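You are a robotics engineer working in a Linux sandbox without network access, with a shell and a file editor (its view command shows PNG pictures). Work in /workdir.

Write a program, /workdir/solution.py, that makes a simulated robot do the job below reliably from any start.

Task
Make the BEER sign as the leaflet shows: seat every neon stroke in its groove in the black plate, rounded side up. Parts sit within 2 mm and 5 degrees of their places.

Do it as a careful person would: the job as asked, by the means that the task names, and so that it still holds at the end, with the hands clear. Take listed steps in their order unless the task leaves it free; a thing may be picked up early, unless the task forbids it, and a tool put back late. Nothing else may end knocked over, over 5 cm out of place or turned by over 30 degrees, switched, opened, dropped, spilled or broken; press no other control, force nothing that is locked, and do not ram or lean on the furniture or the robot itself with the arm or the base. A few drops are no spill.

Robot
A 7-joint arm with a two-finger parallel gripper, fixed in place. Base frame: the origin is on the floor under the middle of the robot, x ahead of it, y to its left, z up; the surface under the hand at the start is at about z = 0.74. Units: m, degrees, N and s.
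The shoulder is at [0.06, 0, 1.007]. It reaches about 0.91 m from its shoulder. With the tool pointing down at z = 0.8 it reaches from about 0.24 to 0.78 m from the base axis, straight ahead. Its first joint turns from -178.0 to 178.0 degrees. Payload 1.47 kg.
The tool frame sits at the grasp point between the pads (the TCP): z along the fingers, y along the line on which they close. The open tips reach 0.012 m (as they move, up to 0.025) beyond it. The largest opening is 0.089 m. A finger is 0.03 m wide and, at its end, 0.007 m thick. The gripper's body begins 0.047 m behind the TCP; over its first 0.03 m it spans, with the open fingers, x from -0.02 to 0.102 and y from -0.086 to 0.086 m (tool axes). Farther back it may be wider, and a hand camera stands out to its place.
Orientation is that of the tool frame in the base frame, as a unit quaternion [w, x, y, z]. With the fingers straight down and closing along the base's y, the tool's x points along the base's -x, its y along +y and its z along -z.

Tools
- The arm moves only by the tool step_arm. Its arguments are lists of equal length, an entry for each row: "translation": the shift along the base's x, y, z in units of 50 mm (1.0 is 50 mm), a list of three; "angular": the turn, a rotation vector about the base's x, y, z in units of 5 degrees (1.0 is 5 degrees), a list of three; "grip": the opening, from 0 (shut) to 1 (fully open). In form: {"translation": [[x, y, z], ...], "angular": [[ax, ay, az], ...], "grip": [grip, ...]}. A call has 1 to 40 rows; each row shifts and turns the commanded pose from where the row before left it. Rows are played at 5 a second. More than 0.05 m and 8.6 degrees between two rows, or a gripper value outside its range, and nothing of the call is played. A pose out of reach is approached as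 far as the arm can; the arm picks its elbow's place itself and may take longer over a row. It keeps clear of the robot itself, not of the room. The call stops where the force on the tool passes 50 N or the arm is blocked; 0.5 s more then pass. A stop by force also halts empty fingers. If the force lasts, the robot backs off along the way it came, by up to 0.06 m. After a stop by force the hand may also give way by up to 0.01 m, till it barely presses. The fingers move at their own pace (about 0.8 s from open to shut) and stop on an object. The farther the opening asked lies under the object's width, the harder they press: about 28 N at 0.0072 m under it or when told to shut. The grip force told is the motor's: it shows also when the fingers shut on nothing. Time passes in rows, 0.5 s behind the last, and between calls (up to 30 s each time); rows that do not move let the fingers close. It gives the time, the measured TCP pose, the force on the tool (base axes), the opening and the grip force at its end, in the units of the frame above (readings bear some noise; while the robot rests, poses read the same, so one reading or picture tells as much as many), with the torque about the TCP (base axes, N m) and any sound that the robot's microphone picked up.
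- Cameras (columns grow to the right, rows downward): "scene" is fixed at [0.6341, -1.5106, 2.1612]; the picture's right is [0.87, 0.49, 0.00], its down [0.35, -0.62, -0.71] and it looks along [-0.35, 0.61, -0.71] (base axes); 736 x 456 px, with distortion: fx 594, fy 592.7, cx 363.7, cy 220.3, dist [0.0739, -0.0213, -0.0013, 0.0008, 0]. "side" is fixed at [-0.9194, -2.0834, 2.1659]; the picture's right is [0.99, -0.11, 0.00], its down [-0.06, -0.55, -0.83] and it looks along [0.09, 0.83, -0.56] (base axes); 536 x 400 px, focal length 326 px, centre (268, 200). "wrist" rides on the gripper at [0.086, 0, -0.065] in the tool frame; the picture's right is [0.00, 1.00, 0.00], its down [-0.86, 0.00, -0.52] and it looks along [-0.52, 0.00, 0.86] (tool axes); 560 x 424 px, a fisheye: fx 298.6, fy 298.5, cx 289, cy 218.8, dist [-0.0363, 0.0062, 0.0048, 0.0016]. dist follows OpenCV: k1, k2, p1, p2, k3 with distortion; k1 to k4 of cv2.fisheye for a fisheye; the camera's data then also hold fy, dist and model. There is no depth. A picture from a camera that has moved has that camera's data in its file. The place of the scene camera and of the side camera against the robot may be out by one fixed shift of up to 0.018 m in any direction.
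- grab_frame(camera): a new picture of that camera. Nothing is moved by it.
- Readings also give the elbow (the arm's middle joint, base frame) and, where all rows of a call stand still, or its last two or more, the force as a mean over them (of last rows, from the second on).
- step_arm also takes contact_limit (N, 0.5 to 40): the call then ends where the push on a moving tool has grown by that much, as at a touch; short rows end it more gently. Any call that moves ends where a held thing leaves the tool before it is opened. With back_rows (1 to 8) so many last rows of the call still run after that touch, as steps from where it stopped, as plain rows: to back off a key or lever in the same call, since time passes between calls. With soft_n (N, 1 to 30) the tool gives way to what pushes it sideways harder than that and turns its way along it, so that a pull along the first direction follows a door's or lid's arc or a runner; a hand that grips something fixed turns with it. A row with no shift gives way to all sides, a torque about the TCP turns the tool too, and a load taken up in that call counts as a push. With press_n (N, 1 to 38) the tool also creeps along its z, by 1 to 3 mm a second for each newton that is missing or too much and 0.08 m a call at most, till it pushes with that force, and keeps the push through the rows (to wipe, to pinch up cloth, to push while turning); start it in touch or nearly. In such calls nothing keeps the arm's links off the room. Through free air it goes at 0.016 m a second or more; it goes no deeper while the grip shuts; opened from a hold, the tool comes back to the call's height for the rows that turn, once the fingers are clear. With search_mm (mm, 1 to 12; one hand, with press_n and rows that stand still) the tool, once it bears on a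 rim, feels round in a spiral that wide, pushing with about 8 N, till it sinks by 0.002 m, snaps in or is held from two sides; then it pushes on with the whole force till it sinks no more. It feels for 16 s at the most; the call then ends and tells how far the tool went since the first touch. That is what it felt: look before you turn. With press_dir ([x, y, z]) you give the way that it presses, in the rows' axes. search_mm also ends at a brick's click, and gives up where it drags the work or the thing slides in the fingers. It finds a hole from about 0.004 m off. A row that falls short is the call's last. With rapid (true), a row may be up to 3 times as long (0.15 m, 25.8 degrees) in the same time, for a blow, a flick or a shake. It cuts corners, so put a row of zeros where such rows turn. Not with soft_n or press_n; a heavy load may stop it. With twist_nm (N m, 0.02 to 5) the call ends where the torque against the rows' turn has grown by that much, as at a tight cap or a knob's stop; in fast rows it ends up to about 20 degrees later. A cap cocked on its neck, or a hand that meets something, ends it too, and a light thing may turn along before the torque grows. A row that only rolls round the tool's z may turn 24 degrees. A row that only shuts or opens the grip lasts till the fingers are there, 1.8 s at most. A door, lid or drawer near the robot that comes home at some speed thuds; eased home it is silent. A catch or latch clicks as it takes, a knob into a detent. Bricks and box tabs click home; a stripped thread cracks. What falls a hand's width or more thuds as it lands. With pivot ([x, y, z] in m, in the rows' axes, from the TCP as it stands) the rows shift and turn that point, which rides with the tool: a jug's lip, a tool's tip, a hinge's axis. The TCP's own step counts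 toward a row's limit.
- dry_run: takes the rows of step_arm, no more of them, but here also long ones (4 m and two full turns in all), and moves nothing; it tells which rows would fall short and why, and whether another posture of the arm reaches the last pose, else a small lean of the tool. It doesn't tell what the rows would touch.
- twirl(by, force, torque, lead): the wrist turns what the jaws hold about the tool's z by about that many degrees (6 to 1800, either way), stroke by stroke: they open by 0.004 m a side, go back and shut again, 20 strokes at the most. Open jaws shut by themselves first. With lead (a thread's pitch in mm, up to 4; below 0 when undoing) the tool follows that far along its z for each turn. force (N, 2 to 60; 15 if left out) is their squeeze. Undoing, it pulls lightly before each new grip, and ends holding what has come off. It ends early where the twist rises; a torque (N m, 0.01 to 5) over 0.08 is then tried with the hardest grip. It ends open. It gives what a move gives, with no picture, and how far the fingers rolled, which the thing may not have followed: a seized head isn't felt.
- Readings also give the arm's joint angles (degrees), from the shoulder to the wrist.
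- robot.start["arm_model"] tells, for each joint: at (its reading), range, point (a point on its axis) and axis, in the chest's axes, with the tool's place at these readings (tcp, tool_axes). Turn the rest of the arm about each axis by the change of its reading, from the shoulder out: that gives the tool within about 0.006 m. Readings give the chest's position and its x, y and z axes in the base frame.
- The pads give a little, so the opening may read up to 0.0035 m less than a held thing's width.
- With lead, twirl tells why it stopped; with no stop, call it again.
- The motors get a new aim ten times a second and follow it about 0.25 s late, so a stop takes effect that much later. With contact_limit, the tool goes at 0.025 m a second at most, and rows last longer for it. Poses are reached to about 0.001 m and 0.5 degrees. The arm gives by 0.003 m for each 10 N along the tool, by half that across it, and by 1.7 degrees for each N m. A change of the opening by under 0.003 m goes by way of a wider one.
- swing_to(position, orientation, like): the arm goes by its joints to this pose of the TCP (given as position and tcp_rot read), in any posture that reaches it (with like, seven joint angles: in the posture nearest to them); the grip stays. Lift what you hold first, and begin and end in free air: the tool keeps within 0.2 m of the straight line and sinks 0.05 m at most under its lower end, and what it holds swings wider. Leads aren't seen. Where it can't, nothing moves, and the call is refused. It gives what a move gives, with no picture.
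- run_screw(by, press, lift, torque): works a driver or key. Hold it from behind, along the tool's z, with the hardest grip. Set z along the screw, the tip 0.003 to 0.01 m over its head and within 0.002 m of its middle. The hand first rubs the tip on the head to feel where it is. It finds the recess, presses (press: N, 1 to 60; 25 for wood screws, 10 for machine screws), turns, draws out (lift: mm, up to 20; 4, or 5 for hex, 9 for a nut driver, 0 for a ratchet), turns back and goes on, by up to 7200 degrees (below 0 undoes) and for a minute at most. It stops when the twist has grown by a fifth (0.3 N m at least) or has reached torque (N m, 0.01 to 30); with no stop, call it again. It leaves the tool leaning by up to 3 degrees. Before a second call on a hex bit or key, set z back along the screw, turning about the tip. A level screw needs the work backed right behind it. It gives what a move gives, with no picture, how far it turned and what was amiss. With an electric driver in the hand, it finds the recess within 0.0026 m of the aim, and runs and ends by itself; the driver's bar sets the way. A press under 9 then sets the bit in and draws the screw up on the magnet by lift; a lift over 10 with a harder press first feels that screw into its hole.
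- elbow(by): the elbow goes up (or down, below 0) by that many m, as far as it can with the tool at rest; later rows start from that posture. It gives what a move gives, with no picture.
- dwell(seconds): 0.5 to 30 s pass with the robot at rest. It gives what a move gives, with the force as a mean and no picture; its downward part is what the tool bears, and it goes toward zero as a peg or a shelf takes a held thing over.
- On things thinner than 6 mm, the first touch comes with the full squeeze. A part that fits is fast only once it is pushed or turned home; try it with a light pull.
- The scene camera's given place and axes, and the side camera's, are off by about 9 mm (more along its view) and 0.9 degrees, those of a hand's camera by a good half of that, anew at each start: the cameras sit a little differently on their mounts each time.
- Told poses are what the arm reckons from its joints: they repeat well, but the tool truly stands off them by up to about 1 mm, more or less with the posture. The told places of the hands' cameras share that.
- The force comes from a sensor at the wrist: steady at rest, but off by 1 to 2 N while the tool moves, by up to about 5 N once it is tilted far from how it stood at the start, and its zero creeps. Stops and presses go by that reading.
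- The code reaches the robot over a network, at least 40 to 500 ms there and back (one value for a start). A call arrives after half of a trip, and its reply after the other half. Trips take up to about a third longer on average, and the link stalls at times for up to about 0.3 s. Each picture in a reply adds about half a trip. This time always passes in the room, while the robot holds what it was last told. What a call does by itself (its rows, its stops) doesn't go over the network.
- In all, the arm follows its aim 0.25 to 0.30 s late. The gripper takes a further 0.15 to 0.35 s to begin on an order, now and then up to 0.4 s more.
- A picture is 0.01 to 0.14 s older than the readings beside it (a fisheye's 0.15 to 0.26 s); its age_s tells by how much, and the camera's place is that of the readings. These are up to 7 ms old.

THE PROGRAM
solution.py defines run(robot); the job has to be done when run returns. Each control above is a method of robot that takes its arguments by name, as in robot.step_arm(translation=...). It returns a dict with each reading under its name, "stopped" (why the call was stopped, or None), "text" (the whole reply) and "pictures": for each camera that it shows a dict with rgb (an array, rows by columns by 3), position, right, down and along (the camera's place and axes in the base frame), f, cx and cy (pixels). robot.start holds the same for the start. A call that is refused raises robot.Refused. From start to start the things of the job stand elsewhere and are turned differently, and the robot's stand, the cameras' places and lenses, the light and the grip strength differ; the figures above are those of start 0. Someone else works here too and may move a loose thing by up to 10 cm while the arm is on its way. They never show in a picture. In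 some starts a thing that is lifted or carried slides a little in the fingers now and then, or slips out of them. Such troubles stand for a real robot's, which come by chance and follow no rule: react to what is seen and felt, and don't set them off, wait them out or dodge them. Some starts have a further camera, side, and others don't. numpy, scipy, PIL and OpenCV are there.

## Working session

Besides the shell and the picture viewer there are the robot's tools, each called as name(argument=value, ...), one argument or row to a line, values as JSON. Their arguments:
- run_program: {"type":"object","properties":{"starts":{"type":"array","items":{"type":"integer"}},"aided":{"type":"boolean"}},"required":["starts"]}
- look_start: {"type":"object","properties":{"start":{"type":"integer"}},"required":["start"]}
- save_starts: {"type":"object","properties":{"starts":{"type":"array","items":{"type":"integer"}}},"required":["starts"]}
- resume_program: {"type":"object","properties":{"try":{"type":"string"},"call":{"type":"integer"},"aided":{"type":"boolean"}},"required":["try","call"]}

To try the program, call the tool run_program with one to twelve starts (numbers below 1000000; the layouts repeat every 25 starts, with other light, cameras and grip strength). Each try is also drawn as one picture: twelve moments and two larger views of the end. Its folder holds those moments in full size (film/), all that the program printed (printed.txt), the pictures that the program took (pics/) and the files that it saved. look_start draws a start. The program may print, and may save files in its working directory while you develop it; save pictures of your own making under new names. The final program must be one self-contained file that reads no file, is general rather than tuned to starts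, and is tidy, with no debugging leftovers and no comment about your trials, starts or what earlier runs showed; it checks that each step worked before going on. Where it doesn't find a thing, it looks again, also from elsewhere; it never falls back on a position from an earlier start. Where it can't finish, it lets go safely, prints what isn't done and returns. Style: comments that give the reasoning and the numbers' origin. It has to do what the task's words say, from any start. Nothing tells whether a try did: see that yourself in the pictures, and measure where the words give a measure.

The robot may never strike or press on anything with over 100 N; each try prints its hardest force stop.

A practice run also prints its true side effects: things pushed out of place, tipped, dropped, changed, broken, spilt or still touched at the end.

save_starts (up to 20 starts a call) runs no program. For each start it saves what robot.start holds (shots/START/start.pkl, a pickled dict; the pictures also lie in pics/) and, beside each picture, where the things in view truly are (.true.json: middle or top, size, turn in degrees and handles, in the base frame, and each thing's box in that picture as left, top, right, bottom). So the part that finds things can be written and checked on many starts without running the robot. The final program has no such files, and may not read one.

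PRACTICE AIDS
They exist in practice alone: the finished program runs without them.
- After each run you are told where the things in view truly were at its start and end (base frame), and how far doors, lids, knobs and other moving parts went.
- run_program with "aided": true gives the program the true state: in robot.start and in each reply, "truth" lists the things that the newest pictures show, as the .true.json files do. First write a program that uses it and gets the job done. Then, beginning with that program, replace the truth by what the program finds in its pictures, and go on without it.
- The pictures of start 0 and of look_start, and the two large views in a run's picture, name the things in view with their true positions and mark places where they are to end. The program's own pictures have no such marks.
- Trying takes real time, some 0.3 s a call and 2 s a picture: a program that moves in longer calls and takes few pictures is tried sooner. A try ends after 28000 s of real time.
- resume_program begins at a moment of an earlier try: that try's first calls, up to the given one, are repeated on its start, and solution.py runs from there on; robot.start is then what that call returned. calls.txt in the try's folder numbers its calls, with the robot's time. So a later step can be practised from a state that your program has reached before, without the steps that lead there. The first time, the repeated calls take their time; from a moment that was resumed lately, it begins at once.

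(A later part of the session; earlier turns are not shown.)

```bash
cd /workdir; cat > odd2 <<'EOF'
#!/bin/bash
./lg $1 $2 $3 | grep -E 'DROP|SETBACK|stood|drag|nudge|CRASH|!! [^w]|missing \[.|^All|^Not|REFUSED' | grep -v -E 'SETBACK dropped|missing \[\]' | sed 's/SETBACK the //; s/!! //; s/survey 11 //' | cut -c1-110 | awk '/DROP/{printf "\n"} {printf "%s; ", $0}'; echo
EOF
chmod +x odd2; for r in $(ls runs | grep ^019); do echo == $r; ./odd2 $r; done
```

```text
== 019_start11
[47] stroke is not where it was; 
[85] DROP upright [-154 14 61]; [128] stood 6.9; 
[175] DROP upright [-117 10 62]; 
[243] DROP upright [-20 -21 62]; [288] stood 7.1; 
[335] DROP upright [-110 -10 62]; 
[403] DROP bow [-192 86 61]; [429] missing ['bow']; 
[464] DROP bow [-257 89 67]; [498] missing ['bow']; [525] SETBACK no stroke for it is in sight; [549] missing ['bow']; [549] SETBACK no stroke for it is in sight; [573] missing ['bow']; [573] SETBACK no stroke for it is in sight; [599] missing ['bow']; [599] SETBACK no stroke for it is in sight; [623] missing ['bow']; [623] SETBACK no stroke for it is in sight; [647] missing ['bow']; [647] SETBACK no stroke for it is in sight; [671] missing ['bow']; [671] SETBACK no stroke for it is in sight; [695] missing ['bow']; [695] SETBACK no stroke for it is in sight; [719] missing ['bow']; [719] SETBACK no stroke for it is in sight; [743] missing ['bow']; [743] SETBACK no stroke for it is in sight; [767] missing ['bow']; [767] SETBACK no stroke for it is in sight; [791] missing ['bow']; [791] SETBACK no stroke for it is in sight; [817] missing ['bow']; 
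[825] DROP leg [184 -53 61]; [857] missing ['bow']; [859] drag [-11.13 -10.05 0] 2.29; [868] fingers have no room at the stroke; [904] missing ['bow']; [906] drag [-28.31 -26.82 0] -0.25; [917] drag [-41.21 -36.42 0] -0.05; [928] drag [-40.96 -36.71 0] -0.05; [939] drag [-44.25 -39.02 0] -0.25; [950] drag [-41.03 -36.63 0] -0.25; [961] drag [-28.97 -26.11 0] -0.25; [972] drag [-41.06 -36.59 0] -0.15; [983] drag [-28.82 -26.28 0] -0.25; [994] drag [-41.07 -36.58 0] -0.05; 
[1033] DROP bar [72 37 63]; [1071] missing ['bow']; [1082] stood 7.1; 
[1123] DROP bar [141 -48 60]; [1155] missing ['bow', 'bar']; 
[1189] DROP bar [135 1 61]; [1227] missing ['bow', 'bar']; [1254] fingers met something; [1290] missing ['bow', 'bar']; 
[1308] DROP bar [152 -10 61]; [1346] missing ['bow', 'bar']; [1369] SETBACK no stroke for it is in sight; [1399] missing ['bow']; [1401] stroke is not where it was; [1431] missing ['bow', 'bar']; [1431] SETBACK no stroke for it is in sight; [1467] missing ['bow', 'bar']; [1467] SETBACK no stroke for it is in sight; [1503] missing ['bow', 'bar']; [1503] SETBACK no stroke for it is in sight; [1533] missing ['bow', 'bar']; [1533] SETBACK no stroke for it is in sight; [1571] missing ['bow', 'bar']; [1571] SETBACK no stroke for it is in sight; [1607] missing ['bow', 'bar']; [1607] SETBACK no stroke for it is in sight; [1643] missing ['bow', 'bar']; [1643] SETBACK no stroke for it is in sight; [1673] missing ['bow', 'bar']; [1673] SETBACK no stroke for it is in sight; [1703] missing ['bow', 'bar']; [1703] SETBACK no stroke for it is in sight; [1739] missing ['bow', 'bar']; [1739] SETBACK no stroke for it is in sight; [1771] missing ['bow', 'bar']; 
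[1779] DROP line [-131 67 67]; [1823] missing ['bar']; [1825] stroke is not where it was; [1867] missing ['bar']; 
[1901] DROP line [59 -60 65]; [1935] missing ['bar']; 
[1968] DROP arc [-138 79 66]; [2000] missing ['bar']; 
[2033] DROP arc [152 -78 66]; [2065] missing ['bar']; [2128] missing ['bar']; 
[2136] DROP bow [74 41 61]; [2162] missing ['bow', 'bar']; [2162] SETBACK no stroke for it is in sight; [2194] missing ['bow']; [2196] drag [-5.03 -4.87 0] 1.56; [2205] fingers have no room at the stroke; [2229] missing ['bow', 'bar']; [2229] SETBACK no stroke for it is in sight; [2253] missing ['bow', 'bar']; [2253] SETBACK no stroke for it is in sight; [2277] missing ['bow', 'bar']; [2277] SETBACK no stroke for it is in sight; [2301] missing ['bow', 'bar']; [2301] SETBACK no stroke for it is in sight; [2325] missing ['bow', 'bar']; [2325] SETBACK no stroke for it is in sight; [2349] missing ['bow', 'bar']; [2349] SETBACK no stroke for it is in sight; [2373] missing ['bow', 'bar']; [2373] SETBACK no stroke for it is in sight; [2403] missing ['bow']; [2409] stroke slipped out of the fingers; [2435] missing ['bow', 'bar']; [2446] stood 5.3; [2446] stroke did not come to stand; [2483] missing ['bow']; [2488] fingers did not shut on the stroke; [2518] missing ['bow']; 
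[2569] DROP bar [124 -42 61]; [2595] missing ['bow', 'bar']; [2595] SETBACK no stroke for it is in sight; [2625] missing ['bow']; [2643] stroke is not where it was put; [2667] not shown top bar of the second E; [2672] missing ['bow', 'bar']; [2672] SETBACK no stroke for it is in sight; Not done: bow of the R, bottom bar of the second E; 
== 019_start12

[51] DROP upright [-161 -45 62]; [85] drag [-12.06 -19.59 0] 0.25; [96] drag [-12.01 -19.62 0] 0.25; [107] drag [-11.99 -19.63 0] 0.55; [118] drag [-12.1 -19.56 0] 0.55; [129] drag [-12.02 -19.61 0] -0.37; [140] drag [-12.07 -19.58 0] 0.35; [151] drag [-12.07 -19.58 0] 0.05; [162] drag [-12.06 -19.58 0] 0.25; [173] drag [-10.05 -16.13 0] -3.21; [184] drag [-12.08 -19.57 0] 0.05; [195] drag [-12.1 -19.56 0] 0.25; [206] drag [-12.12 -19.55 0] 0.45; [217] drag [-12.19 -19.51 0] 0.35; [228] drag [-12.2 -19.5 0] 0.15; [239] drag [-12.15 -19.53 0] 0.65; [250] drag [-12.14 -19.54 0] 0.35; [261] drag [-12.16 -19.52 0] 0.35; [272] drag [-10.13 -16.08 0] -3.61; [283] drag [-12.21 -19.49 0] 0.25; [294] drag [-12.23 -19.48 0] 0.55; [305] drag [-12.17 -19.51 0] -0.11; [316] drag [-12.17 -19.52 0] 0.15; [327] drag [-12.19 -19.5 0] -0.15; [338] drag [-12.26 -19.46 0] 0.25; [349] drag [-12.19 -19.51 0] 0.25; [360] drag [-10.07 -16.11 0] -0.63; [371] drag [-12.19 -19.5 0] -0.05; [382] drag [-12.31 -19.43 0] 0.15; [393] drag [-12.32 -19.42 0] 0.25; [404] drag [-12.31 -19.43 0] 0.65; [415] drag [-10.15 -16.06 0] -0.35; [426] drag [-10.16 -16.06 0] -0.27; [437] drag [-12.31 -19.43 0] 0.35; [448] drag [-12.33 -19.42 0] 0.05; [459] drag [-12.37 -19.39 0] 0.45; [470] drag [-12.35 -19.4 0] 0.25; [481] drag [-12.38 -19.38 0] 0.05; [492] drag [-12.37 -19.39 0] 0.65; [503] drag [-12.39 -19.38 0] 0.35; [514] drag [-12.35 -19.4 0] 0.25; [525] drag [-12.41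 -19.36 0] -0.05; [536] drag [-8.16 -12.59 0] -3.87; [547] drag [-12.44 -19.35 0] 0.15; [558] drag [-12.35 -19.4 0] 0.35; [569] drag [-12.36 -19.39 0] -0.05; [580] drag [-12.33 -19.42 0] 0.15; [591] drag [-12.4 -19.37 0] 0.15; [602] drag [-12.44 -19.34 0] 0.25; [613] drag [-12.44 -19.34 0] 0.25; [624] drag [-12.42 -19.36 0] 0.25; [635] drag [-12.39 -19.38 0] 0.05; [646] drag [-8.14 -12.6 0] -4.08; [657] drag [-12.48 -19.32 0] 0.25; [668] drag [-12.44 -19.35 0] 0.15; [679] drag [-12.41 -19.37 0] 0.25; [690] drag [-12.46 -19.33 0] 0.25; [701] drag [-12.42 -19.36 0] 0.15; [712] drag [-12.35 -19.4 0] 0.25; [723] drag [-12.44 -19.34 0] 0.15; [734] drag [-12.44 -19.34 0] 0.15; [745] drag [-12.5 -19.31 0] 0.05; [756] drag [-12.48 -19.32 0] 0.25; [767] drag [-12.44 -19.35 0] 0.55; [778] drag [-12.53 -19.29 0] 0.25; [789] drag [-12.5 -19.31 0] 0.45; [800] drag [-12.58 -19.25 0] -0.05; [811] drag [-12.53 -19.29 0] 0.15; [822] drag [-10.3 -15.97 0] -0.43; [833] drag [-12.55 -19.28 0] 0.25; [844] drag [-12.53 -19.29 0] 0.05; [855] drag [-12.45 -19.34 0] -0.05; [866] drag [-8.24 -12.53 0] -3.9; [877] drag [-12.47 -19.32 0] 0.05; [888] drag [-12.48 -19.32 0] 0.25; [899] drag [-12.55 -19.27 0] -0.05; [910] drag [-12.53 -19.29 0] 0.25; [921] drag [-12.56 -19.27 0] 0.65; [932] drag [-12.55 -19.27 0] 0.05; [943] drag [-12.54 -19.28 0] 0.35; [954] drag [-8.26 -12.52 0] -3.89; [965] drag [-10.37 -15.92 0] -0.55; [976] drag [-8.25 -12.53 0] -3.63; [987] drag [-12.63 -19.22 0] -0.05; [998] drag [-10.39 -15.91 0] -0.51; [1009] drag [-12.62 -19.23 0] 0.05; [1020] drag [-12.64 -19.21 0] 0.25; [1031] drag [-12.62 -19.23 0] 0.05; [1042] drag [-10.41 -15.89 0] -0.02; [1053] drag [-8.28 -12.51 0] -3.66; [1064] drag [-12.61 -19.23 0] 0.05; [1075] drag [-10.4 -15.9 0] -0.82; [1086] drag [-12.66 -19.2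 0] 0.15; [1097] drag [-12.69 -19.19 0] 0.05; [1108] drag [-10.43 -15.88 0] -0.88; [1119] drag [-12.68 -19.19 0] 0.15; [1130] drag [-12.65 -19.21 0] 0.15; [1141] drag [-12.73 -19.16 0] 0.05; [1152] drag [-12.64 -19.21 0] 0.25; [1163] drag [-12.67 -19.19 0] 0.05; [1174] drag [-12.71 -19.17 0] 0.05; [1185] drag [-12.72 -19.16 0] 0.15; [1196] drag [-12.66 -19.2 0] 0.05; [1207] drag [-12.68 -19.19 0] -0.05; [1218] drag [-12.68 -19.19 0] 0.05; [1229] drag [-12.75 -19.15 0] 0.35; [1240] drag [-12.66 -19.2 0] 0.25; [1251] drag [-12.71 -19.17 0] 0.05; [1262] drag [-12.7 -19.17 0] 0.05; [1273] drag [-12.77 -19.13 0] -0.15; [1284] drag [-12.79 -19.11 0] -0.05; [1295] drag [-8.32 -12.48 0] -3.35; [1306] drag [-12.75 -19.14 0] 0.05; [1317] drag [-12.71 -19.17 0] 0.05; [1328] drag [-8.35 -12.46 0] -3.65; [1339] drag [-10.5 -15.83 0] -0.99; [1350] drag [-12.76 -19.13 0] 0.15; [1361] drag [-12.76 -19.14 0] 0.05; [1372] drag [-8.37 -12.45 0] -3.74; [1383] drag [-8.39 -12.44 0] -4.05; [1394] drag [-8.38 -12.44 0] -4.07; [1405] drag [-12.85 -19.08 0] 0.05; [1416] drag [-12.77 -19.13 0] 0.05; [1427] drag [-8.36 -12.45 0] -3.83; [1438] drag [-12.8 -19.11 0] -0.05; [1449] drag [-12.81 -19.1 0] 0.15; [1460] drag [-12.83 -19.09 0] 0.35; [1471] drag [-12.78 -19.12 0] 0.45; [1482] drag [-12.8 -19.11 0] 0.14; [1493] drag [-12.87 -19.06 0] -0.05; [1504] drag [-12.84 -19.08 0] 0.15; [1515] drag [-10.57 -15.79 0] -0.98; [1526] drag [-12.82 -19.1 0] -0.05; [1537] drag [-12.81 -19.1 0] -0.15; [1548] drag [-12.87 -19.06 0] 0.15; [1559] drag [-12.85 -19.08 0] 0.25; [1570] drag [-12.89 -19.05 0] 0.15; [1581] drag [-12.83 -19.09 0] 0.15; [1592] drag [-12.86 -19.07 0] -0.05; [1603] drag [-12.88 -19.06 0] 0.05; [1614] drag [-12.9 -19.04 0] 0.05; [1625] drag [-12.9 -19.04 0] 0.15; [1636] drag [-12.87 -19.06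 0] 0.25; [1647] drag [-12.88 -19.05 0] 0.05; [1658] drag [-8.43 -12.41 0] -3.45; [1669] drag [-12.88 -19.06 0] 0.15; [1680] drag [-10.61 -15.76 0] -1.1; [1691] drag [-12.88 -19.05 0] 0.15; [1702] drag [-8.48 -12.37 0] -3.67; [1713] drag [-12.9 -19.04 0] -0.05; [1724] drag [-8.44 -12.4 0] -4.09; [1735] drag [-12.96 -19 0] 0.15; [1746] drag [-12.93 -19.02 0] 0.15; [1757] drag [-12.93 -19.02 0] 0.05; [1768] drag [-12.93 -19.02 0] 0.15; [1779] drag [-8.46 -12.39 0] -3.77; [1790] drag [-12.89 -19.05 0] 0.25; [1801] drag [-12.98 -18.99 0] 0.15; [1812] drag [-12.9 -19.04 0] 0.05; [1823] drag [-12.88 -19.06 0] 0.15; [1834] drag [-12.85 -19.08 0] 0.15; [1845] drag [-12.88 -19.06 0] 0.25; [1856] drag [-12.88 -19.05 0] 0.05; [1867] drag [-12.88 -19.06 0] 0.15; [1878] drag [-12.87 -19.06 0] 0.15; [1889] drag [-12.87 -19.06 0] 0.25; [1900] drag [-12.91 -19.03 0] 0.25; [1911] drag [-12.91 -19.04 0] 0.05; [1922] drag [-12.9 -19.04 0] 0.05; [1933] drag [-12.89 -19.05 0] -0.05; [1944] drag [-12.88 -19.06 0] -0.15; [1955] drag [-12.89 -19.05 0] -0.15; [1966] drag [-12.89 -19.05 0] 0.15; [1977] drag [-12.88 -19.06 0] 0.25; [1988] drag [-12.89 -19.05 0] -0.15; [1999] drag [-12.9 -19.04 0] 0.05; [2010] drag [-12.87 -19.06 0] -0.05; [2021] drag [-12.9 -19.04 0] -0.05; [2032] drag [-12.91 -19.04 0] 0.05; [2043] drag [-12.86 -19.07 0] 0.15; [2054] drag [-12.89 -19.05 0] -0.05; [2065] drag [-12.9 -19.04 0] 0.25; [2076] drag [-12.9 -19.04 0] 0.05; [2087] drag [-12.88 -19.05 0] 0.25; [2098] drag [-12.91 -19.04 0] -0.15; [2109] drag [-12.88 -19.05 0] 0.05; [2120] drag [-12.9 -19.04 0] 0.15; [2131] drag [-12.88 -19.06 0] 0.05; [2142] drag [-12.89 -19.05 0] 0.15; [2153] drag [-12.9 -19.04 0] 0.15; [2164] drag [-12.89 -19.05 0] 0.15; [2175] drag [-12.89 -19.05 0] 0.15; [2186] drag [-12.87 -19.06 0] 0.15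; [2197] drag [-12.89 -19.05 0] 0.25; [2208] drag [-12.89 -19.05 0] 0.05; [2219] drag [-12.91 -19.03 0] -0.15; [2230] drag [-12.89 -19.05 0] 0.05; [2241] drag [-12.9 -19.04 0] 0.15; [2252] drag [-12.9 -19.04 0] 0.15; [2263] drag [-12.88 -19.06 0] 0.15; [2274] drag [-12.91 -19.03 0] 0.05; [2285] drag [-12.88 -19.05 0] 0.05; [2296] drag [-12.92 -19.02 0] -0.05; [2307] drag [-12.9 -19.04 0] -0.05; [2318] drag [-12.9 -19.04 0] 0.05; [2329] drag [-12.89 -19.05 0] 0.05; [2340] drag [-12.88 -19.05 0] 0.15; [2351] drag [-12.88 -19.06 0] 0.15; [2362] drag [-12.89 -19.05 0] -0.15; [2373] drag [-12.9 -19.04 0] -0.05; [2384] drag [-12.87 -19.06 0] 0.05; [2395] drag [-12.89 -19.05 0] 0.05; [2406] drag [-12.88 -19.06 0] 0.15; [2417] drag [-12.87 -19.06 0] 0.15; [2428] drag [-12.88 -19.05 0] -0.05; [2439] drag [-12.9 -19.04 0] -0.05; [2476] drag [-12.91 -19.03 0] 0.05; [2487] drag [-12.89 -19.05 0] 0.05; [2498] drag [-12.9 -19.04 0] -0.05; [2509] drag [-12.88 -19.05 0] -0.05; [2520] drag [-12.9 -19.04 0] 0.15; [2531] drag [-12.87 -19.06 0] -0.15; [2542] drag [-12.92 -19.03 0] -0.05; [2553] drag [-12.89 -19.05 0] 0.15; [2564] drag [-12.9 -19.04 0] 0.05; [2575] drag [-12.91 -19.04 0] 0.05; [2586] drag [-12.9 -19.04 0] -0.05; [2597] drag [-12.91 -19.04 0] -0.47; [2608] drag [-12.89 -19.05 0] -0.05; [2619] drag [-12.88 -19.06 0] 0.05; [2630] drag [-12.9 -19.05 0] 0.05; [2641] drag [-12.9 -19.04 0] -0.51; [2652] drag [-12.89 -19.05 0] -0.05; [2663] drag [-12.91 -19.03 0] 0.05; [2674] drag [-12.9 -19.04 0] 0.05; [2685] drag [-12.9 -19.04 0] -0.05; [2696] drag [-12.89 -19.05 0] 0.15; [2707] drag [-12.9 -19.04 0] -0.05; [2718] drag [-12.94 -19.02 0] 0.05; [2729] drag [-12.91 -19.03 0] 0.05; [2740] drag [-12.89 -19.05 0] 0.05; [2751] drag [-12.88 -19.06 0] 0.15; [2762] drag [-12.86 -19.07 0] 0.05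; [2773] drag [-12.88 -19.05 0] -0.15; [2784] drag [-12.91 -19.03 0] -0.05; [2795] drag [-12.88 -19.06 0] 0.15; [2806] drag [-12.89 -19.05 0] 0.05; [2817] drag [-12.9 -19.04 0] 0.25; [2828] drag [-12.89 -19.05 0] 0.15; [2839] drag [-12.91 -19.03 0] -0.05; [2850] drag [-12.92 -19.03 0] 0.05; [2861] drag [-12.93 -19.02 0] 0.05; [2872] drag [-12.92 -19.03 0] 0.15; [2883] drag [-12.91 -19.04 0] -0.15; [2894] drag [-12.91 -19.03 0] 0.15; [2905] drag [-12.9 -19.04 0] 0.25; [2916] drag [-12.88 -19.05 0] -0.05; [2927] drag [-12.89 -19.05 0] 0.25; [2938] drag [-12.92 -19.03 0] 0.05; [2949] drag [-12.88 -19.05 0] 0.05; [2960] drag [-12.91 -19.04 0] 0.15; [2971] drag [-12.94 -19.01 0] -0.05; [2982] drag [-12.92 -19.03 0] 0.15; [2993] drag [-12.91 -19.03 0] 0.15; [3004] drag [-12.9 -19.04 0] 0.05; [3015] drag [-12.91 -19.04 0] 0.05; [3026] drag [-12.91 -19.04 0] 0.05; [3037] drag [-12.91 -19.03 0] 0.05; [3048] drag [-12.92 -19.03 0] 0.05; [3059] drag [-12.9 -19.04 0] 0.05; [3070] drag [-12.91 -19.04 0] 0.05; [3081] drag [-12.89 -19.05 0] 0.05; [3092] drag [-12.93 -19.02 0] 0.15; [3103] drag [-12.9 -19.04 0] -0.05; [3114] drag [-12.91 -19.03 0] 0.15; [3125] drag [-12.89 -19.05 0] -0.05; [3136] drag [-12.92 -19.03 0] 0.15; [3147] drag [-12.92 -19.03 0] 0.05; [3158] drag [-12.91 -19.04 0] -0.05; [3169] drag [-12.88 -19.05 0] -0.05; [3180] drag [-12.91 -19.03 0] -0.05; [3191] drag [-12.91 -19.03 0] 0.05; [3202] drag [-12.92 -19.03 0] 0.15; [3213] drag [-12.94 -19.01 0] 0.15; [3224] drag [-12.92 -19.03 0] 0.15; [3235] drag [-12.94 -19.02 0] 0.15; [3246] drag [-12.94 -19.02 0] 0.05; [3257] drag [-12.89 -19.05 0] 0.15; [3268] drag [-12.93 -19.02 0] -0.05; [3279] drag [-12.92 -19.03 0] 0.05; [3290] drag [-12.92 -19.03 0] 0.15; [3301] drag [-12.95 -19.01 0] 0.05; [3312] drag [-12.91 -19.04 0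] 0.15; [3323] drag [-12.91 -19.04 0] -0.05; [3334] drag [-12.9 -19.04 0] 0.05; [3345] drag [-12.93 -19.02 0] -0.05; [3356] drag [-12.93 -19.02 0] 0.05; [3367] drag [-12.9 -19.04 0] 0.05; [3378] drag [-12.88 -19.05 0] 0.35; [3389] drag [-12.91 -19.03 0] 0.15; [3400] drag [-12.92 -19.03 0] -0.05; [3411] drag [-12.91 -19.03 0] 0.05; [3422] drag [-12.9 -19.04 0] 0.15; [3433] drag [-12.9 -19.04 0] 0.25; [3444] drag [-12.91 -19.04 0] 0.05; [3455] drag [-12.91 -19.04 0] 0.05; [3466] drag [-12.89 -19.05 0] 0.05; [3477] drag [-12.92 -19.03 0] 0.05; [3488] drag [-12.89 -19.05 0] 0.05; [3499] drag [-12.92 -19.03 0] 0.05; [3510] drag [-12.93 -19.02 0] 0.15; [3521] drag [-12.92 -19.03 0] -0.25; [3532] drag [-12.89 -19.05 0] 0.15; [3543] drag [-12.9 -19.04 0] 0.05; [3554] drag [-12.89 -19.05 0] 0.05; [3565] drag [-12.92 -19.03 0] 0.05; [3576] drag [-12.91 -19.03 0] 0.15; [3587] drag [-12.91 -19.04 0] 0.05; [3598] drag [-12.89 -19.05 0] 0.15; [3609] drag [-12.91 -19.04 0] 0.15; [3620] drag [-12.91 -19.04 0] 0.05; [3631] drag [-12.93 -19.02 0] 0.15; [3642] drag [-12.93 -19.02 0] 0.05; [3653] drag [-12.92 -19.03 0] -0.05; [3664] drag [-12.92 -19.03 0] 0.05; [3675] drag [-12.95 -19.01 0] 0.35; [3686] drag [-12.94 -19.01 0] 0.05; [3697] drag [-12.91 -19.03 0] 0.05; [3708] drag [-12.89 -19.05 0] 0.05; [3719] drag [-12.91 -19.03 0] 0.05; [3730] drag [-12.9 -19.04 0] 0.15; [3741] drag [-12.91 -19.04 0] 0.15; [3752] drag [-12.9 -19.04 0] 0.25; [3763] drag [-12.91 -19.03 0] -0.05; [3774] drag [-12.93 -19.02 0] -0.05; [3785] drag [-12.91 -19.04 0] 0.05; [3796] drag [-12.93 -19.02 0] 0.15; [3807] drag [-12.9 -19.04 0] -0.05; [3818] drag [-12.92 -19.03 0] 0.05; [3829] drag [-12.91 -19.04 0] 0.15; [3840] drag [-12.92 -19.03 0] 0.05; [3851] drag [-12.93 -19.02 0] 0.05; [3862] drag [-12.94 -19.01 0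] -0.05; [3873] drag [-12.91 -19.03 0] -0.58; [3884] drag [-12.95 -19.01 0] 0.15; [3895] drag [-12.93 -19.02 0] -0.63; [3906] drag [-12.93 -19.02 0] 0.05; [3917] drag [-12.93 -19.02 0] 0.15; [3928] drag [-12.89 -19.05 0] 0.15; [3939] drag [-12.93 -19.02 0] 0.05; [3950] drag [-12.92 -19.03 0] 0.25; [3961] drag [-12.93 -19.02 0] 0.05; [3972] drag [-12.95 -19 0] -0.05; [3983] drag [-12.93 -19.02 0] 0.05; [3994] drag [-12.95 -19.01 0] -0.05; [4005] drag [-12.93 -19.02 0] 0.15; [4016] drag [-12.91 -19.03 0] 0.15; [4027] drag [-12.92 -19.03 0] 0.15; [4038] drag [-12.93 -19.02 0] -0.05; [4049] drag [-12.91 -19.03 0] -0.05; [4060] drag [-12.9 -19.04 0] 0.05; [4071] drag [-12.93 -19.02 0] 0.25; [4082] drag [-12.94 -19.01 0] -0.15; [4093] drag [-12.93 -19.02 0] -0.05; [4104] drag [-12.93 -19.02 0] 0.15; [4115] drag [-12.93 -19.02 0] 0.05; [4126] drag [-12.92 -19.03 0] 0.05; [4137] drag [-12.94 -19.01 0] 0.25; [4148] drag [-12.93 -19.02 0] -0.05; [4159] drag [-12.93 -19.02 0] 0.25; [4170] drag [-12.93 -19.02 0] -0.05; [4181] drag [-12.94 -19.01 0] 0.05; [4192] drag [-12.93 -19.02 0] 0.05; [4203] drag [-12.93 -19.02 0] 0.15; [4214] drag [-12.9 -19.04 0] 0.05; [4225] drag [-12.91 -19.04 0] 0.05; [4236] drag [-12.92 -19.03 0] 0.05; [4247] drag [-12.92 -19.03 0] 0.15; [4258] drag [-12.9 -19.04 0] 0.05; [4269] drag [-12.93 -19.02 0] 0.05; [4280] drag [-12.93 -19.02 0] 0.15; [4291] drag [-12.9 -19.04 0] 0.05; [4302] drag [-12.96 -19 0] 0.25; [4313] drag [-12.94 -19.01 0] 0.25; [4324] drag [-12.92 -19.03 0] 0.05; [4335] drag [-12.93 -19.02 0] 0.15; [4346] drag [-12.94 -19.02 0] 0.05; [4357] drag [-12.94 -19.02 0] 0.25; [4368] drag [-12.9 -19.04 0] 0.15; [4379] drag [-12.94 -19.02 0] 0.05; [4390] drag [-12.91 -19.03 0] -0.15; [4401] drag [-12.87 -19.06 0] 0.15; [4412] drag [-12.92 -19.03 0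] -0.05; [4423] drag [-12.92 -19.03 0] 0.15; [4434] drag [-12.95 -19.01 0] 0.15; [4445] drag [-12.92 -19.03 0] 0.15; [4456] drag [-12.92 -19.03 0] 0.15; [4467] drag [-12.94 -19.02 0] 0.05; [4478] drag [-12.94 -19.01 0] -0.05; [4489] drag [-12.96 -19 0] -0.15; [4500] drag [-12.92 -19.03 0] -0.05; [4511] drag [-12.92 -19.03 0] 0.05; [4522] drag [-12.95 -19.01 0] 0.05; [4533] drag [-12.91 -19.03 0] 0.05; [4544] drag [-12.96 -19 0] -0.05; [4555] drag [-12.94 -19.01 0] 0.15; [4566] drag [-12.96 -19 0] -0.05; [4577] drag [-12.96 -19 0] -0.05; [4588] drag [-12.9 -19.04 0] -0.05; [4599] drag [-12.94 -19.01 0] 0.35; [4610] drag [-12.95 -19.01 0] 0.05; [4621] drag [-12.93 -19.02 0] -0.05; [4632] drag [-12.95 -19.01 0] 0.05; [4643] drag [-12.93 -19.02 0] -0.82; [4654] drag [-12.96 -19 0] 0.25; [4665] drag [-12.93 -19.02 0] 0.15; [4676] drag [-12.94 -19.02 0] -0.15; [4687] drag [-12.94 -19.02 0] 0.05; [4698] drag [-12.95 -19.01 0] -0.15; [4709] drag [-12.94 -19.02 0] 0.15; [4720] drag [-12.97 -19 0] 0.05; [4731] drag [-12.96 -19 0] 0.05; [4742] drag [-12.95 -19.01 0] -0.15; [4753] drag [-12.95 -19.01 0] 0.05; [4764] drag [-12.92 -19.03 0] -0.05; [4775] drag [-12.96 -19 0] 0.05; [4786] drag [-12.94 -19.01 0] 0.35; [4797] drag [-12.94 -19.01 0] -0.05; [4808] drag [-12.95 -19.01 0] 0.25; [4819] drag [-12.96 -19 0] 0.15; [4830] drag [-12.97 -18.99 0] -0.05; [4841] drag [-12.96 -19 0] 0.05; Not done: upright of the B, upright of the first E, upright of the second E, upright of the R, upper bow of th; 
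```

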